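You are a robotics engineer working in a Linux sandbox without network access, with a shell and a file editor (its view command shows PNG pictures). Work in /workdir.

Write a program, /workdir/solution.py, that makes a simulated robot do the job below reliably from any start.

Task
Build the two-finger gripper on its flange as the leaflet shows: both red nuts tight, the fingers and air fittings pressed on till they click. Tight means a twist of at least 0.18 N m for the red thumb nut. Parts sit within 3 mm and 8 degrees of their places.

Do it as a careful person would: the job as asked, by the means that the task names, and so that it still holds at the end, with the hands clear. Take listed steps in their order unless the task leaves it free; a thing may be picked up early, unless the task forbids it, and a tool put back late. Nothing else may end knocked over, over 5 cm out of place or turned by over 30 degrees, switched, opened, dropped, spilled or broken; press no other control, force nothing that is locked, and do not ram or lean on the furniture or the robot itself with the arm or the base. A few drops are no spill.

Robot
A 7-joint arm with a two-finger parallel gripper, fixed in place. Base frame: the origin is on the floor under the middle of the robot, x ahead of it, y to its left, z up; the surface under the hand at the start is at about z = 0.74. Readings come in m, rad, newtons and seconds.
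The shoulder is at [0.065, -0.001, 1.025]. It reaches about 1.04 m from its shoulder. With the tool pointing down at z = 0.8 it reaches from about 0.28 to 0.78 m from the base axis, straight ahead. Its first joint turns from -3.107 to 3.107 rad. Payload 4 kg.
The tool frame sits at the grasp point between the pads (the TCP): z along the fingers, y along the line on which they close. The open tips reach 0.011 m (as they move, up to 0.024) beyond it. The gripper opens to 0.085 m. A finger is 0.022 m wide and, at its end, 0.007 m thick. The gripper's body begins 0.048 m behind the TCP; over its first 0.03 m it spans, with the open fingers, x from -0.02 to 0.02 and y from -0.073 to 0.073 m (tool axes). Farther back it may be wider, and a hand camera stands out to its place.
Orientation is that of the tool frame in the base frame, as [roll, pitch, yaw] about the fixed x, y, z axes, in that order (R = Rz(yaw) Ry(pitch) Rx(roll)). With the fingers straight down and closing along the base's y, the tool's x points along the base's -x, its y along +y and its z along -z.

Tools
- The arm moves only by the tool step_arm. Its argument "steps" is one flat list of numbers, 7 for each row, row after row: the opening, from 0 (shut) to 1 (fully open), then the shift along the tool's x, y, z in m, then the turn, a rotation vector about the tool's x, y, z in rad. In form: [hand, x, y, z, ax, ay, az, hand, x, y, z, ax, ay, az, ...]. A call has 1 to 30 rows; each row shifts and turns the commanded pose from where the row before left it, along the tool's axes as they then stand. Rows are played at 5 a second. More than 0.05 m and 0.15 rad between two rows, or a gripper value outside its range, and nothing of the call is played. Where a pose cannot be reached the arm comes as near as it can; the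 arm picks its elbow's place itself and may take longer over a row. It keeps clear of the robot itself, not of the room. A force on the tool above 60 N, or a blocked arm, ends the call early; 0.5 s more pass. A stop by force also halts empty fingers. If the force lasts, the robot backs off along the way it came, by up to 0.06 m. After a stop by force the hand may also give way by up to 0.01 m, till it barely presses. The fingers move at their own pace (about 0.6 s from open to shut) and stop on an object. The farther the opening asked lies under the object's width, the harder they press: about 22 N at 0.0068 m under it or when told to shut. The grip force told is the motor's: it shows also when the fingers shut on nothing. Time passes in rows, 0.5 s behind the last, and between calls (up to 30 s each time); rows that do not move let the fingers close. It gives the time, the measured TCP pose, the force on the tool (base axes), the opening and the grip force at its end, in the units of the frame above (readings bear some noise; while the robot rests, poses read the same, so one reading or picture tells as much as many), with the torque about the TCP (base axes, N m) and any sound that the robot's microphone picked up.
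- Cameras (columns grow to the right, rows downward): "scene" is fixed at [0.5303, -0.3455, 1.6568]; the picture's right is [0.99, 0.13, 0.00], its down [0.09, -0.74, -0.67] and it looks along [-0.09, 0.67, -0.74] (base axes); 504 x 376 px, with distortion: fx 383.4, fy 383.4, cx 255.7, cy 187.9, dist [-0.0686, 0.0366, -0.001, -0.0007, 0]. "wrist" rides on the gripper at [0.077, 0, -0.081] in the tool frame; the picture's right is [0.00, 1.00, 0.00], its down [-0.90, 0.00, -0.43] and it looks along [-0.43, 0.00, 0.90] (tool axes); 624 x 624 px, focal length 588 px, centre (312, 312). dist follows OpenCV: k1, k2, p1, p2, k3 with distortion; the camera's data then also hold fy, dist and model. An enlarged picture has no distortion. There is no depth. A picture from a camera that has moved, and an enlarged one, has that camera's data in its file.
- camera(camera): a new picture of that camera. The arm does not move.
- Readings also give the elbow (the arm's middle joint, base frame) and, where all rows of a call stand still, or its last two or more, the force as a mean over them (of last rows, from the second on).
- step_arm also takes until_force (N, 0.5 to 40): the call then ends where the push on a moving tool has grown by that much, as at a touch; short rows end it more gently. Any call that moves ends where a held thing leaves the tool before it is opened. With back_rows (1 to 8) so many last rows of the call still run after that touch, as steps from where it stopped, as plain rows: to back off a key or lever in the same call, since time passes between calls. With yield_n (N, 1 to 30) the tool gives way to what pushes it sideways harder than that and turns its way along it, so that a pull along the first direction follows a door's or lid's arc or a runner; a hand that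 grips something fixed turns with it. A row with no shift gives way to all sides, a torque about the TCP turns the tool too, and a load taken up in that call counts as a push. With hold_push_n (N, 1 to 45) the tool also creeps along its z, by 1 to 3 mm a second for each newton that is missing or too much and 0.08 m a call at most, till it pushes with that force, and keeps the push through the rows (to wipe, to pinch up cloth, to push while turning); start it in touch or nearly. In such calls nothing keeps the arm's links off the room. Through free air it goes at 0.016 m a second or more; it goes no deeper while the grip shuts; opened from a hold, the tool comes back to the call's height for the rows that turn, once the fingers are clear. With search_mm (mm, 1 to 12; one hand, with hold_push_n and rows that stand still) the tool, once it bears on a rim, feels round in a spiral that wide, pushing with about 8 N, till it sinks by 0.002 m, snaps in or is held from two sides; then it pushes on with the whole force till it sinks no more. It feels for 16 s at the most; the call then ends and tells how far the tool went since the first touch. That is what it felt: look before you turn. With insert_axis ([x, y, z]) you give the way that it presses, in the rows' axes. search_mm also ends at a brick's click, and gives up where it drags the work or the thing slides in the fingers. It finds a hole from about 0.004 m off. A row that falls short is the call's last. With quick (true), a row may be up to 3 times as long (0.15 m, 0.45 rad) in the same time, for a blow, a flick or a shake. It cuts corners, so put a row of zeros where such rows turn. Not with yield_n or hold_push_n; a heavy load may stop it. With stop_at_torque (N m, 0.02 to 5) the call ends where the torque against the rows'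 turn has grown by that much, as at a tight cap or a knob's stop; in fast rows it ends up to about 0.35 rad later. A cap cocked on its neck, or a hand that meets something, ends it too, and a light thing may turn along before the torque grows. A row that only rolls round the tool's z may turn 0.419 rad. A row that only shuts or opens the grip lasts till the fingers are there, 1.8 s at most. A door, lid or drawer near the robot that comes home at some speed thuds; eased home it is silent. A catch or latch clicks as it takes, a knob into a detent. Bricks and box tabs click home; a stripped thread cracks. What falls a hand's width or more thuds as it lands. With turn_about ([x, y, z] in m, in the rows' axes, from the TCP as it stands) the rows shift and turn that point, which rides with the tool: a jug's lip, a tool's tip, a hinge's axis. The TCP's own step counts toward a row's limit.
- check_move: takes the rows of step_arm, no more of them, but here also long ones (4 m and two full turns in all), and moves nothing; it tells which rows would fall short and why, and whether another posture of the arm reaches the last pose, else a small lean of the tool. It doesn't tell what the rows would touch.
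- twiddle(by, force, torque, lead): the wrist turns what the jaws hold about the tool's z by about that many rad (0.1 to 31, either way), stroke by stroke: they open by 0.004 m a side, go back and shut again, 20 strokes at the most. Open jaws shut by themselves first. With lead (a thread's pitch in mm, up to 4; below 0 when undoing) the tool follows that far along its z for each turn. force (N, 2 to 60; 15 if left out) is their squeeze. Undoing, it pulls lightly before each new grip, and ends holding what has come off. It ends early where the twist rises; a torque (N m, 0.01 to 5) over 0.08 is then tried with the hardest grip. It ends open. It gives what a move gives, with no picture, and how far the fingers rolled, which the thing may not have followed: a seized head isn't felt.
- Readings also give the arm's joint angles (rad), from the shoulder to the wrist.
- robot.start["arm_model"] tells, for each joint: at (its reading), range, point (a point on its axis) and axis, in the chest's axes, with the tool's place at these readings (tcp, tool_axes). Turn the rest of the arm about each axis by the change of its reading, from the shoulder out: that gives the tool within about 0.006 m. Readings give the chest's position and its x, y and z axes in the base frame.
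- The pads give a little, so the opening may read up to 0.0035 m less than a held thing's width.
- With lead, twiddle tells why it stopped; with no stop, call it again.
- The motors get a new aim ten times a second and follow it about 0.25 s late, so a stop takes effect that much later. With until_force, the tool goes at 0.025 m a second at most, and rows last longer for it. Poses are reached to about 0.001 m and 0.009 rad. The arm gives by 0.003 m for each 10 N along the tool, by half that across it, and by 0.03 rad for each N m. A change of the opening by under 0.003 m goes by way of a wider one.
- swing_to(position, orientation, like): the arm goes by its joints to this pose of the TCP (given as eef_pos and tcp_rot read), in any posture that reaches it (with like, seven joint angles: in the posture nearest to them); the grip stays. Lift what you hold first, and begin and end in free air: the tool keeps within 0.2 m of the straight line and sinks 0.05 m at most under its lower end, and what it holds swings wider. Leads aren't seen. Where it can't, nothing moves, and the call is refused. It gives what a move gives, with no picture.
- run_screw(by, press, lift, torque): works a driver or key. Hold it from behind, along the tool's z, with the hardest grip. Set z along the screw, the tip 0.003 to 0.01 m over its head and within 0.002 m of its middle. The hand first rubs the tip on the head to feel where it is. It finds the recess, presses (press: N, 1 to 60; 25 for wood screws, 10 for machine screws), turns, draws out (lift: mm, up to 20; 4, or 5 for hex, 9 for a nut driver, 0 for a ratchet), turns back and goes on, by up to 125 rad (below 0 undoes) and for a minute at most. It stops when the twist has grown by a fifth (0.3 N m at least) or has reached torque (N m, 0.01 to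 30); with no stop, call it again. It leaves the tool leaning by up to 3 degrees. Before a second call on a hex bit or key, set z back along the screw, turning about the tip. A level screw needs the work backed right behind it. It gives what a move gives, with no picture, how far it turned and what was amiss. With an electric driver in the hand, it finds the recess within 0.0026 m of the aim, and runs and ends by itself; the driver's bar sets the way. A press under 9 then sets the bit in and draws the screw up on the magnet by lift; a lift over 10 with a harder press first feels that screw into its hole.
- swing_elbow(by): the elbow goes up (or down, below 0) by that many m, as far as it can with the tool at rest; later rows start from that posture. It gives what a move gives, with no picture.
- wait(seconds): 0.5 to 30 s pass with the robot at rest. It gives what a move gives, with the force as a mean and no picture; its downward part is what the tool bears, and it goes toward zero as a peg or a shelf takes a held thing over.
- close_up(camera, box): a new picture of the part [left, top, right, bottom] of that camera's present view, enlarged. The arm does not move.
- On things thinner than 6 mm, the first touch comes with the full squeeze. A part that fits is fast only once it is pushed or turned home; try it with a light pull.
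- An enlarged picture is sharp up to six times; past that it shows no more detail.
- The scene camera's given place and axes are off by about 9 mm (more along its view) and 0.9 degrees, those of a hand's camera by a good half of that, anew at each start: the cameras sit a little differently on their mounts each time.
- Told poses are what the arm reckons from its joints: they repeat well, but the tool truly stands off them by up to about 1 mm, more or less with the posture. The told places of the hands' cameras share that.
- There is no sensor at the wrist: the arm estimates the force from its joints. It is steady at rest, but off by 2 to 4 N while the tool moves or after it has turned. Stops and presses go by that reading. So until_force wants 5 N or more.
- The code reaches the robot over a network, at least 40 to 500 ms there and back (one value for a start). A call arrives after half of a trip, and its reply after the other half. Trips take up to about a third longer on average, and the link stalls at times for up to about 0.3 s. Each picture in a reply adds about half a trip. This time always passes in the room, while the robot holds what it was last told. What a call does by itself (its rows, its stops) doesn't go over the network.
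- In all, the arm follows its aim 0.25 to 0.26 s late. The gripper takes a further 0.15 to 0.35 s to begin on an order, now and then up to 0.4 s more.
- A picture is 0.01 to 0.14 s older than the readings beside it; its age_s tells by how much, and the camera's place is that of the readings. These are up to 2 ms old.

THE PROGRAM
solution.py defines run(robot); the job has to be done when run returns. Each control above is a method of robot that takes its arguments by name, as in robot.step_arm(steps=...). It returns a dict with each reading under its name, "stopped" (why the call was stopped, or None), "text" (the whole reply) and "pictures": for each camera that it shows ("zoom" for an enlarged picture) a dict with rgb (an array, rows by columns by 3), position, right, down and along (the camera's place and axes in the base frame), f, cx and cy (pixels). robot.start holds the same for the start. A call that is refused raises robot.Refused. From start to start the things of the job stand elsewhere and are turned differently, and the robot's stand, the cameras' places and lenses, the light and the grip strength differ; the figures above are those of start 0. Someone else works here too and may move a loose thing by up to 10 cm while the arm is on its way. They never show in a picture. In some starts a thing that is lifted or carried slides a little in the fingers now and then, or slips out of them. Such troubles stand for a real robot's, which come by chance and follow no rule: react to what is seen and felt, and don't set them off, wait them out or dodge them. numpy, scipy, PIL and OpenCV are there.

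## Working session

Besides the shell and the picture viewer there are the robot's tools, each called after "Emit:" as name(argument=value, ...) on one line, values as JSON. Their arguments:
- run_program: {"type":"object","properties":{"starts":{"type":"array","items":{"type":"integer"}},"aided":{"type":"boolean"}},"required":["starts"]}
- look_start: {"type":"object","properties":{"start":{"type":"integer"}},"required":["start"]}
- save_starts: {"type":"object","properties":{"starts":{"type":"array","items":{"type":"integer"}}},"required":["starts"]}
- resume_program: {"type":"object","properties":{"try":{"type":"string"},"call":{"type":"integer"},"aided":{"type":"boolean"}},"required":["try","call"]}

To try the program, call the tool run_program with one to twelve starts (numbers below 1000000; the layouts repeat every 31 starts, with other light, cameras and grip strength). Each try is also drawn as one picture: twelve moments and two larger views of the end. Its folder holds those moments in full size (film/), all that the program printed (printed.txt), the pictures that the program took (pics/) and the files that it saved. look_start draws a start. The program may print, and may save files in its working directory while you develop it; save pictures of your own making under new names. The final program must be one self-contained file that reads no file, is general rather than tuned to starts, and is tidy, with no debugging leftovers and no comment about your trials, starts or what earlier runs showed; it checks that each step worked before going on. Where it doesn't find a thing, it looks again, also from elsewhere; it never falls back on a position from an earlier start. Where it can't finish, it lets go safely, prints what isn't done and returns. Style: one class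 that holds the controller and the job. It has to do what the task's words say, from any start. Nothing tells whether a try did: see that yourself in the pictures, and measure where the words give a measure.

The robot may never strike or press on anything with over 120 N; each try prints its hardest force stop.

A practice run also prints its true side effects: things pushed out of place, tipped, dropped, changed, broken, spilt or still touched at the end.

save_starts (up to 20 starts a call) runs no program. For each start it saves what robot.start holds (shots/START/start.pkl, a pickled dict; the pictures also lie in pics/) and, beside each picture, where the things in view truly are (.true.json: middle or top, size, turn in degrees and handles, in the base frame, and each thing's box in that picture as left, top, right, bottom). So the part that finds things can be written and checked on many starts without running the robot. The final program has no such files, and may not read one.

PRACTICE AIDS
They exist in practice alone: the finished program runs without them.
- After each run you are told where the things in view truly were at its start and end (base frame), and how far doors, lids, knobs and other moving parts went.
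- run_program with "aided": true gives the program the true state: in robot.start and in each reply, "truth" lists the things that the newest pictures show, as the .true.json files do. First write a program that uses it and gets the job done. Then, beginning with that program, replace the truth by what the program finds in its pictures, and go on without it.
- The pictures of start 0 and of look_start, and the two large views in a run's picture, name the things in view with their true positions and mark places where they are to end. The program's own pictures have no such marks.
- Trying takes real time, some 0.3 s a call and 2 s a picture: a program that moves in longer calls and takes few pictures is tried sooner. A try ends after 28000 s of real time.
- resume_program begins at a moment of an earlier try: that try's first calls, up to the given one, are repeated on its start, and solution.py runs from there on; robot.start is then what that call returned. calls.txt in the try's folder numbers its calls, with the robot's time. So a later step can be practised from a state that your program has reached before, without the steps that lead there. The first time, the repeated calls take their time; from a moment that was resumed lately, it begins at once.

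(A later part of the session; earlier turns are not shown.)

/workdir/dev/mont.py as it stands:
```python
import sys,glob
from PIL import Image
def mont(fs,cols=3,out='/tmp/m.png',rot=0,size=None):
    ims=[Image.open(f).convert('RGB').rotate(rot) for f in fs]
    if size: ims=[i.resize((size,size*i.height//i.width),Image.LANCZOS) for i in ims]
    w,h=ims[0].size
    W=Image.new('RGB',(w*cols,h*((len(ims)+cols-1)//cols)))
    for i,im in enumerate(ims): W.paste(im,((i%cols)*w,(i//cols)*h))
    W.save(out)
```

```bash
cd /workdir; ls; ls dev; wc -l dev/*.py; cat dev/a_head.py dev/b_solid.py
```

```text
__pycache__
dev
pics
runs
shots
solution.py
start0
a_head.py
b_solid.py
build.sh
c_models.py
d_vision.py
e_job.py
ld.py
lib0.py
m.py
mont.py
pm.py
rect.py
t1.py
t2.py
t3.py
t4.py
t5.py
t6.py
t7.py
t8.py
z_dev.py
z_exp1.py
z_exp2.py
   59 dev/a_head.py
  103 dev/b_solid.py
   86 dev/c_models.py
  181 dev/d_vision.py
  299 dev/e_job.py
   34 dev/ld.py
   32 dev/lib0.py
    3 dev/m.py
    9 dev/mont.py
  131 dev/pm.py
   14 dev/rect.py
   26 dev/t1.py
   24 dev/t2.py
   31 dev/t3.py
   21 dev/t4.py
   19 dev/t5.py
   18 dev/t6.py
   23 dev/t7.py
   16 dev/t8.py
   61 dev/z_dev.py
   33 dev/z_exp1.py
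   19 dev/z_exp2.py
 1242 total
"""Builds the two-finger gripper on its flange, in the order of the leaflet.

Every thing is a small solid model whose edges are fitted to pictures of the
wrist camera. Lengths are in mm, angles in rad, poses are 4 x 4 matrices.
"""
from types import SimpleNamespace as Record

import cv2
import numpy as np
from scipy import ndimage
from scipy.spatial import ConvexHull
from scipy.spatial.transform import Rotation

DEG = np.pi / 180
UP = np.array([0.0, 0.0, 1.0])


# ------------------------------------------------------------------ poses

def pose(x=0.0, y=0.0, z=0.0, yaw=0.0):
    c, s = np.cos(yaw), np.sin(yaw)
    return np.array([[c, -s, 0, x], [s, c, 0, y], [0, 0, 1, z], [0, 0, 0, 1.0]])


def frame(axes, origin=(0, 0, 0)):
    out = np.eye(4)
    out[:3, :3], out[:3, 3] = axes, origin
    return out


def turn(vector):
    return frame(Rotation.from_rotvec(vector).as_matrix())


def turn_between(a, b):
    """The rotation vector that takes pose a to pose b, in the axes both are given in."""
    return Rotation.from_matrix(b[:3, :3] @ a[:3, :3].T).as_rotvec()


def inverse(a):
    return frame(a[:3, :3].T, -a[:3, :3].T @ a[:3, 3])


def apply(a, points):
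    return np.asarray(points, float) @ a[:3, :3].T + a[:3, 3]


def yaw_of(a):
    return np.arctan2(a[1, 0], a[0, 0])


def wrap(angle, period=2 * np.pi):
    return (angle + period / 2) % period - period / 2


def unit(v):
    return v / np.maximum(np.linalg.norm(v, axis=-1, keepdims=True), 1e-9)


# ----------------------------------------------------------- solid models

def disc(diameter, x=0.0, y=0.0, sides=32):
    a = np.arange(sides) * 2 * np.pi / sides
    radius = diameter / 2 * (1 + 3.3 / sides ** 2 if sides > 6 else 1)
    return np.c_[x + radius * np.cos(a), y + radius * np.sin(a)]


def plate(x0, x1, y0, y1, radius=0.0):
    corners = [(x1 - radius, y1 - radius), (x0 + radius, y1 - radius),
               (x0 + radius, y0 + radius), (x1 - radius, y0 + radius)]
    if not radius:
        return np.array(corners, float)
    arc = np.linspace(0, np.pi / 2, 6)
    return np.vstack([np.c_[x + radius * np.cos(arc + i * np.pi / 2), y + radius * np.sin(arc + i * np.pi / 2)]
                      for i, (x, y) in enumerate(corners)])


def inset(outline, by):
    side = unit(np.roll(outline, -1, 0) - outline)[:, ::-1] * [-1, 1]
    before = np.roll(side, 1, 0)
    return outline + by * (side + before) / (1 + (side * before).sum(1, keepdims=True))


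def prism(outline, z0, z1, colour=None, foot=0.0, head=0.0, at=np.eye(4)):
    """Convex pieces over an outline, chamfered by foot and head. Without a colour it is a cavity."""
    levels = [(foot, z0)] * bool(foot) + [(0, z0 + foot), (0, z1 - head)] + [(head, z1)] * bool(head)
    rings = [apply(at, np.c_[inset(outline, by), np.full(len(outline), z)]) for by, z in levels]
    return [(low, high, colour) for low, high in zip(rings, rings[1:])]


def solid(pieces, spacing=0.7):
    """Prepares pieces (later ones override earlier ones) for ray casting, and samples their edges."""
    planes, first, edges = [], [], []
    for low, high, _ in pieces:
        low_next, high_next = np.roll(low, -1, 0), np.roll(high, -1, 0)
        sides = unit(np.cross(low_next - low, high - low))
        axis = unit(np.cross(low[1] - low[0], low[2] - low[1]))
        first.append(sum(map(len, planes)))
        normals = np.vstack([sides, axis, -axis])
        planes.append(np.c_[normals, (normals * np.vstack([low, high[0], low[0]])).sum(1)])
        edges += [np.stack([low, low_next, sides, sides], 1), np.stack([high, high_next, sides, sides], 1),
                  np.stack([low, high, sides, np.roll(sides, 1, 0)], 1)]
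        edges[-3][:, 3], edges[-2][:, 3] = -axis, axis
    edges = np.vstack(edges)
    corners = np.vstack([np.vstack(p[:2]) for p in pieces if p[2]])
    model = Record(planes=np.vstack(planes).astype("f4"), first=np.array(first),
                   colours=np.array([p[2] or "" for p in pieces] + [""]),
                   hull=corners[ConvexHull(corners).vertices], middle=(corners.min(0) + corners.max(0)) / 2)
    model.radius = np.linalg.norm(model.hull - model.middle, axis=1).max()
    length = np.linalg.norm(edges[:, 1] - edges[:, 0], axis=1)
    count = np.ceil(length / spacing).astype(int)
    which = np.repeat(np.arange(len(edges)), count)
    share = np.concatenate([(np.arange(n) + 0.5) / n for n in count])
    start, end, face_a, face_b = edges[which].transpose(1, 0, 2)
    points, along = start + share[:, None] * (end - start), unit(end - start)
    smooth = (face_a * face_b).sum(1) > 0.9

    # An edge is real unless the material all round it is flat and of one colour.
    a = (np.arange(12) + 0.5) * np.pi / 6
    across = np.cross(along, face_a)
    circle = points[:, None] + 0.08 * (np.cos(a)[:, None] * face_a[:, None] + np.sin(a)[:, None] * across[:, None])
    around = np.vstack([colour_at(model, part) for part in np.array_split(circle, len(circle) // 500 + 1)])
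    filled = (around != "").sum(1)
    changes = (around != np.roll(around, 1, 1)).sum(1)
    real = (filled > 0) & (filled < 12) & ((filled != 6) | (changes > 2) | smooth)
    keep = np.random.default_rng(0).permutation(np.flatnonzero(real & ~smooth))
    model.sharp = Record(points=points[keep], along=along[keep], hollow=filled[keep] > 6)
    keep = np.random.default_rng(0).permutation(np.flatnonzero(real & smooth))
    model.round = Record(points=points[keep], along=along[keep], face_a=face_a[keep], face_b=face_b[keep])
    return model


def last_piece(inside):
    """The index of the last true entry along the last axis, or -1."""
    return (inside * np.arange(1, inside.shape[-1] + 1, dtype="i1")).max(-1) - 1


def colour_at(model, points):
    height = points.astype("f4") @ model.planes[:, :3].T - model.planes[:, 3]
    return model.colours[last_piece(np.maximum.reduceat(height, model.first, axis=-1) < 0)]


def cast(model, place, eye, rays):
    """Distance and colour of the first material that unit rays from eye meet."""
    eye, rays = apply(inverse(place), eye), rays @ place[:3, :3]
    distance, colour = np.full(len(rays), np.inf), np.full(len(rays), "", model.colours.dtype)
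    near = np.flatnonzero(np.linalg.norm(np.cross(rays, model.middle - eye), axis=1) < model.radius)
    if len(near):
        slope = rays[near].astype("f4") @ model.planes[:, :3].T + np.float32(1e-9)
        reach = (model.planes[:, 3] - model.planes[:, :3] @ eye.astype("f4")) / slope
        enter = np.maximum.reduceat(np.where(slope < 0, reach, 0), model.first, axis=1)
        leave = np.minimum.reduceat(np.where(slope > 0, reach, 1e6), model.first, axis=1)
        material = model.colours != ""
        trial = np.where(material[:-1], enter, leave) + 0.01
        piece = last_piece((enter[:, None] < trial[..., None]) & (trial[..., None] < leave[:, None]))
        trial[~material[piece]] = np.inf
        rows, best = np.arange(len(near)), trial.argmin(1)
        distance[near] = trial[rows, best]
        colour[near] = np.where(np.isfinite(distance[near]), model.colours[piece[rows, best]], "")
    return distance, colour
```

```bash
cd /workdir; cat dev/c_models.py dev/d_vision.py
```

```text
# ------------------------------------------------------ the things and the hand

HALF_TURN = pose(yaw=np.pi)
DOWN = frame(np.diag([-1.0, 1.0, -1.0]))


def twice(pieces):
    """The pieces and their copies half a turn round."""
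    return pieces + [(apply(HALF_TURN, low), apply(HALF_TURN, high), colour) for low, high, colour in pieces]


def shapes():
    """The pieces of each thing. It stands on z = 0, but the flange has its top face there."""
    flange = prism(plate(-99.65, 99.65, -65.8, 45.6), -16, -1, "slate")
    flange += twice(prism(disc(6, 68), -1, 18.3, "black") + prism(disc(6, 68), 18.3, 34, "steel", head=1))
    for x, y in (-90, -56), (90, -56), (-90, 36), (90, 36):
        flange += prism(disc(9, x, y), -1, 0.3, "black")
    block = prism(plate(-100, 100, -22, 22), 0, 13.3, "wood")
    for x, bore in zip(range(-80, 81, 40), (12.7, 8.6, 8.6, 10.7, 10.7)):
        block += prism(disc(bore, x), 3, 13.3)
    housing = (prism(plate(-80, 80, -29, 29, 6), 0, 17.6, "pale") + prism(plate(-48, 48, -56, -20, 5), 0, 17.6, "pale")
               + twice(prism(disc(10.45, 42), 5.6, 17.6) + prism(disc(6.65, 68), 0, 17.6)
                       + prism(plate(-34.5, 46.5, 9.85, 23.45), 5.9, 17.6))
               + prism(disc(8.55, 34, -43), 6, 17.6) + prism(disc(8.55, -34, -43), 6, 17.6)
               + prism(disc(12.7, 0, -43), 5.6, 17.6) + prism(disc(29.3), 5.9, 17.6)
               + prism(disc(7), 3, 16.9, "pale", head=1.3))
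    tooth = np.array([(9, -1.38), (11.17, -1.56), (13.55, -0.53), (13.55, 0.53), (11.17, 1.56), (9, 1.38)])
    pinion = prism(disc(18.9), 0, 11.24, "brass")
    for k in range(12):
        pinion += prism(tooth, 0, 11.24, "brass", at=pose(yaw=k * 30 * DEG))
    tooth = np.array([(-0.71, -8.2), (0.71, -8.2), (2.5, -4.22), (-2.5, -4.22)])
    rack = (prism(plate(-30, 30, -4.22, 4.22), 0, 11.2, "steel")
            + prism(plate(11, 29, -4, 4), 11.2, 20.5, "steel", head=0.8)
            + prism(plate(14, 26, -3, 3), 20.5, 29.5, "steel", head=1.2))
    for k in range(8):
        rack += prism(tooth, 0, 11.2, "steel", at=pose(0.29 + (k - 3.5) * 2 * np.pi))
    return {
        "flange": flange,
        "block": block,
        "housing": housing,
        "pinion": pinion + prism(disc(7.9), 0, 11.24),
        "rack": rack,
        "dowel": prism(disc(10), 0, 19.55, "black", foot=1.2, head=1.2),
        "cover": prism(plate(-80, 80, -29, 29, 6), 0, 7.5, "blue") + twice(
            prism(disc(10.67, 42), 0, 7.5) + prism(disc(6.75, 68), 0, 7.5) + prism(plate(6, 46, 14.1, 23.5), 0, 7.5)),
        "nut": prism(disc(14), 0, 5, "red") + prism(disc(25.9), 5, 14.8, "red") + prism(disc(6.7), 0, 14.8),
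        "finger": prism(plate(-9.94, 9.94, -8.2, 26.8, 2), 0, 10, "black") + prism(plate(-6.4, 6.4, 15.4, 22.2), 0, 10)
        + prism(plate(-7.92, 7.92, -7.92, 7.92, 0.8), 10, 37.3, "black")
        + prism(plate(-5, 5, -5, 5), 37.3, 49, "black", head=1.2),
        "tip": prism(plate(-10, 10, -10, 10, 2), 0, 17.9, "orange") + prism(plate(-5.4, 5.4, -5.4, 5.4), 0, 12),
        "fitting": prism(disc(7.9), 0, 7.9, "brass", foot=0.8) + prism(disc(16.06, sides=6), 7.9, 17, "brass")
        + prism(disc(12.5), 17, 25.2, "brass") + prism(disc(13.1), 25.2, 28.9, "blue") + prism(disc(4.4), 25.2, 28.9),
        "sensor": prism(disc(11.9), 0, 22.8, "steel", foot=1.2) + prism(disc(13.1), 22.8, 34.5, "green", head=1.5),
    }


def tip_reach(gap):
    """How far the fingertips stand out beyond the TCP at an opening."""
    return np.sqrt(57.5 ** 2 - (gap / 2 - 5.5) ** 2) - 33


def pads(gap):
    tip, upright = tip_reach(gap), turn([np.pi / 2, 0, 0])
    outline = np.vstack([plate(-11, 11, tip - 30, tip, 5)[:12], [(-11, tip - 37.5), (11, tip - 37.5)]])
    return twice(prism(outline, gap / 2, gap / 2 + 1.55, "black", at=upright)
                 + prism(outline, gap / 2 + 1.55, gap / 2 + 6.6, "slate", at=upright))


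def links(gap):
    tip = tip_reach(gap)
    return twice(prism(plate(-7, 7, gap / 2 + 6.5, gap / 2 + 14), tip - 38, tip - 6, "black")
                 + prism(plate(-19.5, 19.5, gap / 2 + 1, gap / 2 + 35), tip - 80, tip - 40, "black"))


def clearance(hand, gap, points):
    """The least distance of points from the hand with its camera; below zero where they meet."""
    tip, side = tip_reach(gap), gap / 2
    boxes = np.array([(-11, side, tip - 38, 11, side + 6.6, tip), (-7, side, tip - 10, 7, side + 10.3, tip - 5.7),
                      (-7, side, tip - 40, 7, side + 14, tip - 10), (-20, side, tip - 80, 20, side + 35, tip - 40),
                      (-20, -1, -78, 20, 70, -48), (-46, -1, -350, 46, 65, -78), (40, -1, -140, 105, 32, -62)])
    local = apply(inverse(hand), points)
    local[:, 1] = np.abs(local[:, 1])
    outside = np.maximum(boxes[:, None, :3] - local, local - boxes[:, None, 3:])
    return np.min(np.linalg.norm(np.maximum(outside, 0), axis=2) + np.minimum(outside.max(2), 0), initial=99.0)
# ---------------------------------------------------------------- pictures

def told_camera(picture):
    axes = Rotation.from_matrix(np.c_[picture["right"], picture["down"], picture["along"]]).as_matrix()
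    return frame(axes, np.array(picture["position"]) * 1000)


def view_of(picture, camera):
    return Record(rgb=np.asarray(picture["rgb"], "f4"), f=picture["f"], camera=camera, blurred={},
                  centre=np.array([picture["cx"], picture["cy"]]) - 0.5)


def project(view, points):
    local = apply(inverse(view.camera), points)
    return view.f * local[..., :2] / np.maximum(local[..., 2:], 1.0) + view.centre


def rays_of(view, pixels):
    flat = (np.asarray(pixels, float) - view.centre) / view.f
    return unit(np.concatenate([flat, np.ones_like(flat[..., :1])], -1) @ view.camera[:3, :3].T)


def on_plane(view, pixels, z):
    rays, eye = rays_of(view, pixels), view.camera[:3, 3]
    return eye + rays * (z - eye[2]) / np.minimum(rays[..., 2:], -0.05)


def within(view, pixels, margin=0):
    return ((pixels >= margin) & (pixels <= np.array(view.rgb.shape[1::-1]) - 1 - margin)).all(-1)


def blurred(view, sigma):
    if sigma not in view.blurred:
        view.blurred[sigma] = cv2.GaussianBlur(view.rgb, (0, 0), sigma)
    return view.blurred[sigma]


def sample(image, pixels):
    pixels = pixels.astype("f4")
    return cv2.remap(image, pixels[..., 0], pixels[..., 1], cv2.INTER_LINEAR, borderMode=cv2.BORDER_REPLICATE)


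def seen_edges(model, place, view, others=(), most=500, tolerance=0.25):
    """Edge points and directions of a model (in its own axes) that the view shows."""
    eye = view.camera[:3, 3]
    sight = model.round.points - apply(inverse(place), eye)
    rim = (sight * model.round.face_a).sum(1) * (sight * model.round.face_b).sum(1) < 0
    points = np.vstack([model.sharp.points, model.round.points[rim]])
    along = np.vstack([model.sharp.along, model.round.along[rim]])
    world = apply(place, points)
    rays = unit(world - eye)
    slanted = np.linalg.norm(np.cross(along @ place[:3, :3].T, rays), axis=1) > 0.25
    keep = np.flatnonzero(within(view, project(view, world), 3) & slanted)
    keep = keep[np.unique(np.linspace(0, len(keep) - 1, min(len(keep), 2 * most)).astype(int))]
    for body, at in [(model, place), *others]:
        free = cast(body, at, eye, rays[keep])[0] > np.linalg.norm(world[keep] - eye, axis=1) - tolerance
        keep = keep[free]
    return points[keep], along[keep]


def edge_normals(view, world, along):
    pixels = project(view, world)
    return pixels, unit(project(view, world + 0.1 * along) - pixels)[:, ::-1] * [1, -1]


def edge_peaks(view, pixels, normals, step, reach=9):
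    """Offsets (px) and strengths (0 to 1) of the sharp steps of colour across each edge point."""
    offsets = np.arange(-reach - 2, reach + 3) * step
    line = pixels[:, None] + offsets[:, None] * normals[:, None]
    image, tangent = blurred(view, 0.7 * step), normals[:, None, ::-1] * [1, -1]
    profile = sum(sample(image, line + k * step * tangent) for k in (-1.5, 0, 1.5)) / 3
    change = np.linalg.norm(profile[:, 2:] - profile[:, :-2], axis=2)
    left, top, right = change[:, :-2], change[:, 1:-1], change[:, 2:]
    peak = (top > left) & (top >= right) & within(view, line[:, 2:-2], 1)
    bend = np.maximum(2 * top - left - right, 1e-6)
    sharp = np.maximum(np.minimum(top, 3 * bend) - 3.5 / np.sqrt(step), 0)
    strength = peak * sharp / (sharp + 3 + 0.08 * profile[:, 2:-2].mean(2))
    return offsets[2:-2] + np.where(peak, 0.5 * step * (right - left) / bend, 0), strength


def nearest_peak(offsets, strength, predicted, width):
    miss = offsets - predicted[:, None]
    weight = strength * np.exp(-0.5 * (miss / width) ** 2)
    rows, best = np.arange(len(miss)), weight.argmax(1)
    return miss[rows, best], weight[rows, best]


def fit(model, place, views, others=(), slack=2.0, spread=(5, 5, 1, 0.2 * DEG, 0.2 * DEG, 10 * DEG),
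        axes=np.eye(3), prior=None, most=500):
    """Fits the model's edges to the views, from a pose that is up to slack mm off.

    spread holds the deviations (three shifts, three turns, in axes) from the prior pose to expect.
    The result has the pose, the share of the edges that were found (score), their count and the
    uncertainty that is left.
    """
    prior = place if prior is None else prior
    stiffness = 1 / np.square(spread)
    scales = [v.f / np.linalg.norm(apply(place, model.middle) - v.camera[:3, 3]) for v in views]
    stages = int(np.clip(np.ceil(np.log2(slack * max(scales) / 4)), 0, 4))
    result = Record(place=place, score=0.0, count=0, doubt=np.array(spread, float))
    for stage in [*range(stages, -1, -1), 0]:
        data = []
        for view, scale in zip(views, scales):
            step = 2.0 ** max(0, round(stage + np.log2(scale / max(scales))))
            points, along = seen_edges(model, place, view, others, most)
            if len(points):
                pixels, normals = edge_normals(view, apply(place, points), along @ place[:3, :3].T)
                data.append((view, step, points, pixels, normals, *edge_peaks(view, pixels, normals, step)))
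        if not data:
            return result
        for width in (1.5, 1.0, 0.8) if result.count and not stage else (4, 3, 2.2, 1.6, 1.2, 1.0):
            middle = apply(place, model.middle)
            normal = np.diag(stiffness)
            pull = -stiffness * np.r_[(middle - apply(prior, model.middle)) @ axes, turn_between(prior, place) @ axes]
            found = []
            for view, step, points, pixels, normals, offsets, strength in data:
                world = apply(place, points)
                now = project(view, world)
                predicted = ((now - pixels) * normals).sum(1)
                miss, weight = nearest_peak(offsets, strength, predicted, width * step)
                found.append(np.minimum(1, 3 * nearest_peak(offsets, strength, predicted, 1.2 * step)[1]))
                depth = (world - view.camera[:3, 3]) @ view.camera[:3, 2]
                shift = np.c_[view.f * normals, -((now - view.centre) * normals).sum(1)] / depth[:, None]
                shift = shift @ view.camera[:3, :3].T
                rows = np.c_[shift @ axes, np.cross(world - middle, shift) @ axes]
                weight = weight * min(1, 40 / len(points)) / (0.6 * width * step) ** 2
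                normal = normal + rows.T @ (weight[:, None] * rows)
                pull = pull + rows.T @ (weight * miss)
            change = np.linalg.solve(normal, pull)
            place = pose(*(middle + axes @ change[:3])) @ turn(axes @ change[3:]) @ pose(*-middle) @ place
        found = np.concatenate(found)
        result = Record(place=place, score=found.mean(), count=len(found), doubt=np.sqrt(np.diag(np.linalg.inv(normal))))
    return result


def edge_maps(view, step):
    """For eight directions, how much of a sharp edge there is near each pixel of a view shrunk by step."""
    if ("maps", step) not in view.blurred:
        small = cv2.resize(view.rgb, None, fx=1 / step, fy=1 / step, interpolation=cv2.INTER_AREA)
        fine, wide = cv2.GaussianBlur(small, (0, 0), 0.8), cv2.GaussianBlur(small, (0, 0), 2.5)
        detail = fine - 0.8 * wide
        dx, dy = cv2.Sobel(detail, -1, 1, 0) / 4, cv2.Sobel(detail, -1, 0, 1) / 4
        xx, xy, yy = (dx * dx).sum(2), (dx * dy).sum(2), (dy * dy).sum(2)
        angle = np.arctan2(2 * xy, xx - yy) / 2
        sharp = np.sqrt(xx + yy)
        crest = sharp > 0.6 * cv2.dilate(sharp, np.ones((5, 5)))
        sharp = np.maximum(sharp - 3 / np.sqrt(step), 0)
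        strength = crest * sharp / (sharp + 2 + 0.04 * fine.mean(2))
        maps = [strength * np.cos(angle - k * np.pi / 8) ** 8 for k in range(8)]
        view.blurred["maps", step] = np.array([0.3 * m + 0.7 * cv2.dilate(m, np.ones((3, 3))) for m in maps], "f4")
    return view.blurred["maps", step]


def search(model, places, view, reach, grain=1.0, others=(), level=True, keep=3):
    """Tries each pose shifted by up to reach mm, in steps of about grain mm: the best few poses.

    A level shift keeps the height; otherwise it is across the line of sight.
    """
    eye = view.camera[:3, 3]
    scale = view.f / np.linalg.norm(apply(places[0], model.middle) - eye)
    step = int(np.clip(round(grain * scale), 1, 12))
    span = int(np.ceil(reach * scale / step))
    maps = np.pad(edge_maps(view, step), ((0, 0), (span, span), (span, span)))
    windows = np.lib.stride_tricks.sliding_window_view(maps, (2 * span + 1, 2 * span + 1), (1, 2))
    found = []
    for place in places:
        points, along = seen_edges(model, place, view, others, most=120)
        if len(points) < 12:
            continue
        pixels, normals = edge_normals(view, apply(place, points), along @ place[:3, :3].T)
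        u, v = np.minimum((pixels + 0.5) // step, np.array(windows.shape[2:0:-1]) - 1).astype(int).T
        direction = np.round(np.arctan2(normals[:, 1], normals[:, 0]) * 8 / np.pi).astype(int) % 8
        score = windows[direction, v, u].sum(0) / (len(points) + 8)
        shift = (np.array(np.unravel_index(score.argmax(), score.shape))[::-1] - span) * step
        middle = apply(place, model.middle)
        pixel = project(view, middle) + shift
        moved = on_plane(view, pixel, middle[2]) if level else eye + rays_of(view, pixel) * np.linalg.norm(middle - eye)
        found.append((score.max(), pose(*(moved - middle)) @ place))
    return [place for _, place in sorted(found, key=lambda f: -f[0])[:keep]]
```

```bash
cd /workdir; cat dev/e_job.py
```

```text
# ---------------------------------------------------------------- the job

TABLE = 740.0

# How a part is held: the point between the fingertips, the width there, the room to leave on
# each side, and the steps in which the hand may be turned on it. period is the part's symmetry.
PARTS = {
    "housing": Record(point=(0, -39.7, 9.0), width=32.55, room=2.5, every=180, period=360),
    "pinion": Record(point=(0, 0, 5.5), width=26.4, room=5, every=30, period=30, first=15),
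    "rack": Record(point=(20, 0, 13.0), width=8.0, room=6, every=180, period=360),
    "dowel": Record(point=(0, 0, 10.5), width=10.0, room=5, every=15, period=15),
    "cover": Record(point=(0, 0, 1.2), width=58.0, room=5, every=180, period=180),
    "nut": Record(point=(0, 0, 6.0), width=25.9, room=5, every=15, period=15),
    "finger": Record(point=(0, 0, 22.0), width=15.84, room=5, every=90, period=360),
    "tip": Record(point=(0, 0, 6.0), width=20.0, room=5, every=90, period=90),
    "fitting": Record(point=(0, 0, 10.5), width=13.9, room=5, every=60, period=60),
    "sensor": Record(point=(0, 0, 23.5), width=13.1, room=5, every=15, period=15),
}

# The leaflet: each part, its seat on the flange, and how far above the seat it first meets the others.
LEAFLET = [
    ("housing", pose(), 34.0),
    ("pinion", pose(0, 0, 5.9), 11.7),
    ("rack", pose(6, 18.8, 5.9), 11.7),
    ("rack", pose(-6, -18.8, 5.9, np.pi), 11.7),
    ("dowel", pose(42, 0, 5.6), 12.0),
    ("dowel", pose(-42, 0, 5.6), 12.0),
    ("cover", pose(0, 0, 17.6), 17.8),
    ("nut", pose(68, 0, 25.1), 8.9),
    ("nut", pose(-68, 0, 25.1), 8.9),
    ("finger", pose(26, 0, 26.4), 9.0),
    ("finger", pose(-26, 0, 26.4, np.pi), 9.0),
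    ("tip", pose(26, 0, 63.7), 11.7),
    ("tip", pose(-26, 0, 63.7), 11.7),
    ("fitting", pose(34, -43, 9.7, np.pi / 2), 7.9),
    ("fitting", pose(-34, -43, 9.7, np.pi / 2), 7.9),
    ("sensor", pose(0, -43, 5.6), 12.0),
]


def raised(place, by):
    return pose(z=by) @ place


def blend(a, b, share):
    return frame(turn(share * turn_between(a, b))[:3, :3] @ a[:3, :3], a[:3, 3] + share * (b[:3, 3] - a[:3, 3]))


def attitude(hand):
    """The hand's lean from straight down (a rotation vector) and its roll from 'camera outward'."""
    axis = np.cross(-UP, hand[:3, 2])
    lean = unit(axis) * np.arctan2(np.linalg.norm(axis), -hand[2, 2])
    return lean, wrap(yaw_of(turn(-lean) @ hand @ DOWN) + np.pi - np.arctan2(hand[1, 3], hand[0, 3]))


def hand_at(position, lean=(0, 0, 0), roll=0.0):
    return pose(*position) @ turn(lean) @ pose(yaw=roll - np.pi + np.arctan2(position[1], position[0])) @ DOWN


class Builder:
    """Controls the arm and does the job."""

    def __init__(self, robot):
        self.robot = robot
        self.models = {name: solid(pieces) for name, pieces in shapes().items()}
        self.models["covered"] = solid(shapes()["housing"] + [(low + 17.6 * UP, high + 17.6 * UP, colour)
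                                                              for low, high, colour in shapes()["cover"]])
        self.read(robot.start)
        self.aim, self.gap = self.hand, 85.0
        self.camera = inverse(self.hand) @ told_camera(robot.start["pictures"]["wrist"])
        self.base = None
        self.built, self.loose, self.held = [], [], None

    # ----- moving

    def read(self, reply):
        self.reply = reply
        self.hand = frame(Rotation.from_euler("xyz", reply["tcp_rot"]).as_matrix(), np.array(reply["eef_pos"]) * 1000)
        self.width = reply["finger_gap"] * 1000

    def play(self, poses, **options):
        """Takes the hand through the poses, a row for each. False if the arm was stopped."""
        for first in range(0, len(poses), 30):
            path, rows = [self.aim] + poses[first:first + 30], []
            for before, after in zip(path, path[1:]):
                step = inverse(before) @ after
                rows += [self.gap / 85, *step[:3, 3] / 1000, *turn_between(np.eye(4), step)]
            self.read(self.robot.step_arm(steps=[float(v) for v in rows], **options))
            if self.reply["stopped"]:
                self.aim = min((blend(a, b, t) for a, b in zip(path, path[1:]) for t in np.linspace(0, 1, 6)),
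                               key=lambda p: np.linalg.norm(p[:3, 3] - self.hand[:3, 3]))
                return False
            self.aim = path[-1]
        return True

    def settle(self):
        """In free air the hand stands about where it was last told to: keeps track of that."""
        far = np.linalg.norm(self.hand[:3, 3] - self.aim[:3, 3]) > 2.5
        self.aim = blend(self.aim, self.hand, 1.0 if far else 0.6)

    def move(self, *goals, stride=40.0, **options):
        """Moves in straight lines through the goals, rolling the way that the wrist allows."""
        poses, start = [], self.aim
        for goal in goals:
            (lean0, roll0), (lean1, roll1) = attitude(start), attitude(goal)
            if np.linalg.norm(turn_between(start, goal)) < 0.5:
                roll1 = roll0 + wrap(roll1 - roll0)
            count = max(1, int(np.ceil(np.linalg.norm(goal[:3, 3] - start[:3, 3]) / stride - 1e-6)))
            while True:
                leg = [hand_at(start[:3, 3] + t * (goal[:3, 3] - start[:3, 3]), lean0 + t * (lean1 - lean0),
                               roll0 + t * (roll1 - roll0)) for t in np.linspace(0, 1, count + 1)]
                if all(np.linalg.norm(turn_between(a, b)) < 0.14 for a, b in zip(leg, leg[1:])):
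                    break
                count += 1
            poses += leg[1:]
            start = goal
        done = self.play(poses + [start] * (0 if options else 2), **options)
        if not options:
            self.settle()
        return done

    def grip(self, gap):
        self.gap = float(np.clip(gap, 0, 85))
        self.play([self.aim])

    def travel(self, goal):
        height = max(TABLE + 130, goal[2, 3])
        up = raised(self.aim, max(0, height - self.aim[2, 3]))
        return self.move(up, raised(goal, height - goal[2, 3]), goal)

    # ----- looking

    def look(self):
        return view_of(self.robot.camera(camera="wrist")["pictures"]["wrist"], self.hand @ self.camera)

    def zoom(self, view, points):
        """An enlarged picture of the part of the view that holds the points."""
        pixels = np.clip(project(view, points), 0, 623)
        half = np.clip(np.ptp(pixels, axis=0).max() / 2 + 12, 52, 312)
        u, v = np.clip((pixels.min(0) + pixels.max(0)) / 2, half, 624 - half)
        box = [int(u - half), int(v - half), int(u - half) + int(2 * half), int(v - half) + int(2 * half)]
        return view_of(self.robot.close_up(camera="wrist", box=box)["pictures"]["zoom"], view.camera)

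    def hand_in(self, view):
        return view.camera @ inverse(self.camera)

    def fingers(self, view):
        gap = self.held.width if self.held else self.width
        return [(solid(pads(gap) + links(gap), spacing=30), self.hand_in(view))]

    def calibrate(self, view):
        """Finds how the camera truly sits on the hand, from where it sees the pads."""
        model, spread = solid(pads(self.width)), (5, 5, 5, DEG, DEG, DEG)
        tries = search(model, [pose(*depth * view.camera[:3, 2]) @ self.hand for depth in range(-30, 31, 3)],
                       view, 15, 0.7, level=False)
        best = max((fit(model, place, [view], spread=spread) for place in tries), key=lambda r: r.score)
        corners = apply(best.place, model.hull)
        views = [view] + [self.zoom(view, corners[side * model.hull[:, 1] > 0]) for side in (1, -1)]
        best = fit(model, best.place, views, spread=spread)
        self.camera = inverse(best.place) @ view.camera
        return best.score

    def survey(self):
        views = []
        for azimuth, tilt in [(-5, 25), (20, 25), (45, 25), (70, 25), (95, 25), (52, 50), (29, 50), (6, 50)]:
            a = azimuth * DEG
            radius = 465 if tilt < 30 else 600
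            self.move(hand_at((radius * np.cos(a), radius * np.sin(a), TABLE + 300), tilt * DEG * np.array([np.sin(a), -np.cos(a), 0])))
            if azimuth == 20:
                self.calibrate(self.look())
            views.append((self.robot.camera(camera="wrist")["pictures"]["wrist"], self.hand))
        return [view_of(p, hand @ self.camera) for p, hand in views]

    def assembly(self):
        return [(self.models["flange"], self.base)] + [(self.models[p.name], self.base @ p.seat) for p in self.built]

    def anchor(self):
        """One model of the big parts of the assembly, which tell best where it is."""
        names = [p.name for p in self.built]
        return self.models["covered" if "cover" in names else "housing" if names else "flange"]

    def refit_base(self, view, others):
        small = [(self.models[p.name], self.base @ p.seat) for p in self.built if p.name not in ("housing", "cover")]
        result = fit(self.anchor(), self.base, [view], others + small, slack=1.5,
                     spread=(0.7, 0.7, 0.3, 0.1 * DEG, 0.1 * DEG, 0.3 * DEG), most=900)
        self.note("base", result, self.anchor(), [view], self.base)
        if result.score > 0.5:
            self.base = result.place

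    def note(self, *a):
        pass

    # ----- handling

    def points(self, skip=None):
        things = self.assembly() + [(self.models[p.name], p.place) for p in self.loose if p is not skip]
        return np.vstack([apply(place, np.vstack([m.sharp.points[::4], m.round.points[::12]])) for m, place in things])

    def plan(self, part, seat):
        """The best way to hold the part (the hand in the part's axes) and the matching seat."""
        kind = PARTS[part.name]
        near = self.points(part)
        near = near[np.linalg.norm(near - part.place[:3, 3], axis=1) < 200]
        built = np.vstack([apply(place, np.vstack([m.sharp.points[::4], m.round.points[::12]])) for m, place in self.assembly()])
        options = []
        at_seat = {}
        for yaw in range(0, 360, kind.every):
            hold = pose(*kind.point, (yaw + getattr(kind, "first", 0)) * DEG) @ pose(z=tip_reach(kind.width)) @ DOWN
            at_seat[yaw] = (min(clearance(self.base @ seat @ hold, kind.width + 5, built), 4)
                            - max(0, abs(attitude(self.base @ seat @ hold)[1]) / DEG - 150) * 0.3, hold)
        for yaw, (_, hold) in at_seat.items():
            hand = part.place @ hold
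            roll = abs(attitude(hand)[1]) / DEG
            free = min(clearance(hand, kind.width + 2 * kind.room, near), 8) - max(0, roll - 150) * 0.3 - roll / 200
            for spin in range(0, 360, kind.period):
                options.append((free + at_seat[(yaw + spin) % 360][0], hold, seat @ pose(yaw=spin * DEG)))
        best = max(options, key=lambda o: o[0])
        print("plan", part.name, round(best[0], 1), "rolls", round(attitude(part.place @ best[1])[1] / DEG), round(attitude(self.base @ best[2] @ best[1])[1] / DEG))
        return best[1], best[2]

    def pick(self, part, seat):
        kind, model = PARTS[part.name], self.models[part.name]
        hold, _ = self.plan(part, seat)
        self.gap = 85.0
        self.travel(raised(part.place @ hold, 60))
        view = self.look()
        views = [view] + ([self.zoom(view, apply(part.place, model.hull))] if model.radius < 50 else [])
        others = self.fingers(view)
        result = fit(model, part.place, views, others, slack=3, spread=(3, 3, 0.3, 0.1 * DEG, 0.1 * DEG, 5 * DEG if kind.period > 15 else 0.01))
        self.note("loose " + part.name, result, model, views, part.place)
        part.place = pose(*result.place[:3, 3], yaw_of(result.place))
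        hold, seat = self.plan(part, seat)
        goal = part.place @ hold
        self.gap = kind.width + 2 * kind.room
        self.move(raised(goal, 60), raised(goal, 25))
        self.move(goal, stride=4, until_force=10)
        in_hand = inverse(self.hand) @ part.place
        self.grip(0)
        print("gripped", part.name, round(self.width, 2), "of", kind.width, self.reply["finger_force"])
        ideal = inverse(hold)
        ideal[[0, 2], 3] += (apply(in_hand, kind.point) - apply(ideal, kind.point))[[0, 2]]
        self.held = Record(name=part.name, place=ideal, width=kind.width)
        self.loose = [p for p in self.loose if p is not part]
        self.move(raised(self.aim, 20), stride=10)
        return seat

    def measure(self):
        """Looks how the held part sits in the hand and where the assembly is."""
        model, view = self.models[self.held.name], self.look()
        hand, fingers = self.hand_in(view), self.fingers(view)
        place = hand @ self.held.place
        views = [view] + ([self.zoom(view, apply(place, model.hull))] if model.radius < 50 else [])
        spin = 1 * DEG if PARTS[self.held.name].period > 15 else 0.001
        result = fit(model, place, views, fingers, slack=2, spread=(1.5, 0.3, 0.5, 0.5 * DEG, 2 * DEG, spin), axes=hand[:3, :3])
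        self.note("held " + self.held.name, result, model, views, place, hand[:3, :3])
        self.held.place = inverse(hand) @ result.place
        self.refit_base(view, fingers + [(model, result.place)])

    def hand_for(self, seat, above=0.0):
        return self.base @ raised(seat, above) @ inverse(self.held.place)

    def height_over(self, seat):
        return (inverse(self.base @ seat) @ self.hand @ self.held.place)[2, 3]

    def insert(self, seat, entry):
        self.travel(self.hand_for(seat, entry + 12))
        drop = 5.5 if self.held.name == "pinion" else 0
        for attempt in range(4):
            self.measure()
            self.move(self.hand_for(seat, entry + 3), stride=5)
            self.move(self.hand_for(seat, drop - 1.5 * (not drop)), stride=1, until_force=8)
            print("insert", self.held.name, "height", round(self.height_over(seat), 2), "off",
                  np.round((inverse(self.base @ seat) @ self.hand @ self.held.place)[:2, 3], 2))
            self.bias(seat)
            if self.height_over(seat) < drop + 3:
                return True
            if self.held.name in ("nut", "finger", "fitting") and self.height_over(seat) < entry - 2:
                return True
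            self.move(self.hand_for(seat, entry + 5), stride=5)
        return False

    def release(self, seat):
        self.built.append(Record(name=self.held.name, seat=seat))
        self.grip(self.held.width + 5)
        self.held = None
        self.move(raised(self.aim, 20), raised(self.aim, 60), stride=10)

    def verify(self):
        self.grip(85)
        view, part = self.look(), self.built[-1]
        model, fingers = self.models[part.name], self.fingers(view)
        self.refit_base(view, fingers)
        place = self.base @ part.seat
        views = [view] + ([self.zoom(view, apply(place, model.hull))] if model.radius < 50 else [])
        spin = 3 * DEG if PARTS[part.name].period > 15 else 0.001
        result = fit(model, place, views, fingers + self.assembly()[:-1], slack=2, spread=(0.5, 0.5, 2, DEG, DEG, spin), axes=self.base[:3, :3])
        self.note("seated " + part.name, result, model, views, place, self.base[:3, :3])
```

```bash
cd /workdir; cat dev/z_dev.py dev/z_exp1.py dev/ld.py dev/m.py dev/build.sh; ls runs
```

```text
import pickle, time
TRUE = {'gripper housing':('housing',(0,-13.5),0),'brass pinion':('pinion',(0,0),0),'gripper cover':('cover',(0,0),0),'toothed rack':('rack',(0,-2),0),'dowel pin':('dowel',(0,0),0),'finger tip':('tip',(0,0),0),'jaw sensor':('sensor',(0,0),0),'snap-on finger':('finger',(0,9.5),0),'red thumb nut':('nut',(0,0),0),'air fitting':('fitting',(0,0),30)}
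def true_part(t):
    n,c,a=TRUE[t['name']]
    return Record(name=n,place=pose(t['centre'][0]*1000,t['centre'][1]*1000,740,t['yaw']*DEG)@pose(-c[0],-c[1],0,a*DEG))
import glob,os
def load(run):
    d=glob.glob(f'/workdir/runs/{run}*')[0];L=pickle.load(open(d+'/log.pkl','rb'))
    for i,(n,kw,rep) in enumerate(L):
        for c,p in rep.get('pictures',{}).items():
            if 'file' in p and 'rgb' not in p: p['rgb']=cv2.imread(p['file'] if p['file'][0]=='/' else d+'/'+p['file'])[...,::-1].copy();p['file']=os.path.join(d,p['file'])
    return L
class Tap:
    def __init__(s,robot,resume=None):
        s.r=robot;s.Refused=robot.Refused if robot else KeyError;s.n=0
        s.old=load(resume[0])[:resume[1]+1] if resume else []
        s.start=s.old[0][2] if resume else robot.start
        s.log=[('start',{},s.start)]
    def __getattr__(s,name):
        def call(**kw):
            if s.n+1<len(s.old):
                if name=='step_arm' and s.old[s.n+1][0]!=name: return [r for _,_,r in s.old[:s.n+1] if 'eef_pos' in r][-1]
                while name!='step_arm' and s.old[s.n+1][0]=='step_arm' and s.n+2<len(s.old): s.n+=1;s.log.append(s.old[s.n])
            s.n+=1
            if s.n<len(s.old):
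                assert s.old[s.n][0]==name,(s.n,name,s.old[s.n][0])
                rep=s.old[s.n][2]
                if isinstance(rep.get('refused'),str): s.log.append(s.old[s.n]);raise s.Refused(rep['refused'])
            else:
                try: rep=getattr(s.r,name)(**kw)
                except s.Refused as e:
                    s.log.append((name,kw,{'refused':str(e)}));raise
                for c,p in rep.get('pictures',{}).items():
                    p['file']=f'p{s.n:03d}.png';cv2.imwrite(p['file'],np.ascontiguousarray(np.asarray(p['rgb'])[...,::-1]))
            s.log.append((name,kw,{k:({c:{a:b for a,b in p.items() if a!='rgb'} for c,p in v.items()} if k=='pictures' else v) for k,v in rep.items()}))
            return rep
        return call
def draw(view,items,gamma=0.7):
    im=(255*(view.rgb/255)**gamma).astype('u1').copy()
    for i,(m,T) in enumerate(items):
        p,_=seen_edges(m,T,view,[],most=600)
        for u in project(view,apply(T,p)):
            if 0<=u[0]<im.shape[1]-1 and 0<=u[1]<im.shape[0]-1: cv2.circle(im,(int(u[0]*16),int(u[1]*16)),12,(255,0,255),-1,cv2.LINE_AA,4)
    return im
class Dev(Builder):
    def note(s,label,result,model,views,prior,axes=np.eye(3)):
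        d=(apply(result.place,model.middle)-apply(prior,model.middle))@axes
        print(f'#{s.robot.n} {label}: score {result.score:.2f} n {result.count} d',np.round(d,2),np.round(turn_between(prior,result.place)@axes/DEG,2),'doubt',np.round(result.doubt[:3],2))
        cv2.imwrite(f'o{s.robot.n:03d}_{label.replace(" ","_")}.jpg',draw(views[-1],[(model,result.place)])[...,::-1])
    def play(s,poses,**o):
        ok=super().play(poses,**o);g=poses[-1]
        snd=[l for l in s.reply['text'].split('\n') if 'sound' in l.lower() or 'click' in l.lower() or 'thud' in l.lower()]
        print(f'    #{s.robot.n} play {len(poses)} {o} err',np.round(s.hand[:3,3]-g[:3,3],1),np.round(turn_between(g,s.hand)/DEG,1),'F',s.reply['ft_force'],'gap',round(s.width,1),'j',np.round(np.array(s.reply['joint angles'])[[2,5,6]]/DEG).astype(int),'roll',round(attitude(s.hand)[1]/DEG),(s.reply['stopped'] or '')[:40],*snd)
        return ok
    def bias(s,seat):
        keep=s.base,s.held.place
        s.measure();rel=s.hand@s.held.place;T=s.base@seat
        print('BIAS',s.held.name,'tool axes',np.round((rel[:3,3]-T[:3,3])@s.hand[:3,:3],2),np.round(turn_between(T,rel)@s.hand[:3,:3]/DEG,2))
        s.base,s.held.place=keep
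def run(robot):
    robot=Tap(robot,('012',198));b=Dev(robot)
    try:
        print(os.getcwd(),os.path.exists('/workdir/runs/010_start1/log.pkl'))
        views=b.survey()
        b.loose=[true_part(t) for t in robot.start['truth']]
        print(len(b.loose))
        v=views[2];m=b.models['flange'];oth=b.fingers(v)
        dark=(blurred(v,2).max(2)<0.55*np.percentile(v.rgb[100:400].max(2),80)).astype('u1')
        P=[pose(385,345,756,a*DEG) for a in range(-57,-33,2)]
        for reach in (90,15):
            P=search(m,P,v,reach,2,oth)
            P=[P[0]@pose(yaw=a*DEG) for a in range(-4,5)]
        r=fit(m,P[4],views[1:4],oth,slack=4,spread=(5,5,1,.1*DEG,.1*DEG,3*DEG));b.note('flange',r,m,[v],P[4]);b.base=r.place
        print('base',b.base[:3,3],yaw_of(b.base)/DEG)
        for name,seat,entry in LEAFLET:
            part=min([p for p in b.loose if p.name==name],key=lambda p:np.hypot(*p.place[:2,3]))
            if name=='housing':
                hold,s2=b.plan(part,seat);b.travel(raised(b.base@s2@hold,75));v=b.look();b.refit_base(v,b.fingers(v))
            seat=b.pick(part,seat)
            ok=b.insert(seat,entry)
            if not ok and name not in ('finger','fitting'): break
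            if name=='nut':
                for k in range(4):
                    b.read(robot.twiddle(by=31,force=15,torque=0.25,lead=1));b.aim=b.hand;print(b.reply['text'],'HEIGHT',b.height_over(seat))
                    if b.reply['stopped']: break
            if name in ('finger','fitting','tip','sensor'):
                for F in ((12,20,30) if name in ('finger','fitting') else (12,)):
                    b.move(raised(b.aim,1));b.move(raised(b.aim,-15),stride=1,until_force=F);print('PRESS',F,b.height_over(seat),b.reply['text'].split('\n')[-2:]);
                b.bias(seat)
            b.release(seat);b.verify()
    finally:
        pickle.dump(robot.log,open('log.pkl','wb'))
import numpy as np,json,glob,pickle,os,sys
for f in ('a_head','b_solid','c_models','d_vision','e_job','z_dev'): exec(open(f'/workdir/dev/{f}.py').read())
np.set_printoptions(suppress=True,linewidth=200,precision=2)
def sheet(ims,cols=3,out='/tmp/m.png',size=None):
    if size: ims=[cv2.resize(i,(size,size),interpolation=cv2.INTER_AREA) for i in ims]
    ims=list(ims)+[np.zeros_like(ims[0])]*(-len(ims)%cols)
    cv2.imwrite(out,np.vstack([np.hstack(ims[i:i+cols]) for i in range(0,len(ims),cols)])[...,::-1])
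def load_old(run):
    d=glob.glob(f'/workdir/runs/{run}*')[0];L=pickle.load(open(d+'/log.pkl','rb'))
    fs=sorted(glob.glob(f'{d}/pics/*.png'),key=lambda f:int(os.path.basename(f).split('_')[0]))
    ps=[p for n,kw,rep in L[1:] for c,p in rep.get('pictures',{}).items()]
    for p,f in zip(ps[::-1],fs[::-1]): p['rgb']=cv2.imread(f)[...,::-1].copy()
    return L
def hand_of(l): return frame(Rotation.from_euler('xyz',l['tcp_rot']).as_matrix(),np.array(l['eef_pos'])*1000)
def last_reading(L,i):
    while 'eef_pos' not in L[i][2]: i-=1
    return L[i][2]
def aims(L):
    a=hand_of(L[0][2]);out=[a]
    for n,kw,rep in L[1:]:
        if n=='step_arm':
            for r in np.reshape(kw['steps'],(-1,7)): a=a@pose(*r[1:4]*1000)@turn(r[4:])
            if rep['stopped']: a=hand_of(rep)
        out.append(a)
    return out
class Replay:
    class Refused(Exception): pass
    def __init__(s,L,n=0): s.L=L;s.n=n;s.start=L[0][2]
    def __getattr__(s,name):
        def call(**kw):
            s.n+=1
            assert s.L[s.n][0]==name,(s.n,s.L[s.n][0],name)
            return s.L[s.n][2]
        return call
import sys;sys.path.insert(0,'/workdir/dev')
from mont import mont
mont(sys.argv[2:],int(sys.argv[1]),size=624)
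#!/bin/bash
# build.sh [dev tails...]
cd /workdir/dev; cat a_head.py b_solid.py c_models.py d_vision.py e_job.py "$@" > ../solution.py; python -m py_compile ../solution.py
002_start1
003_start1
004_start1
005_start1
006_start1
007_start1
008_start1
009_start2
009_start6
010_start1
011_start1
012_start1
013_start1
014_start1
```

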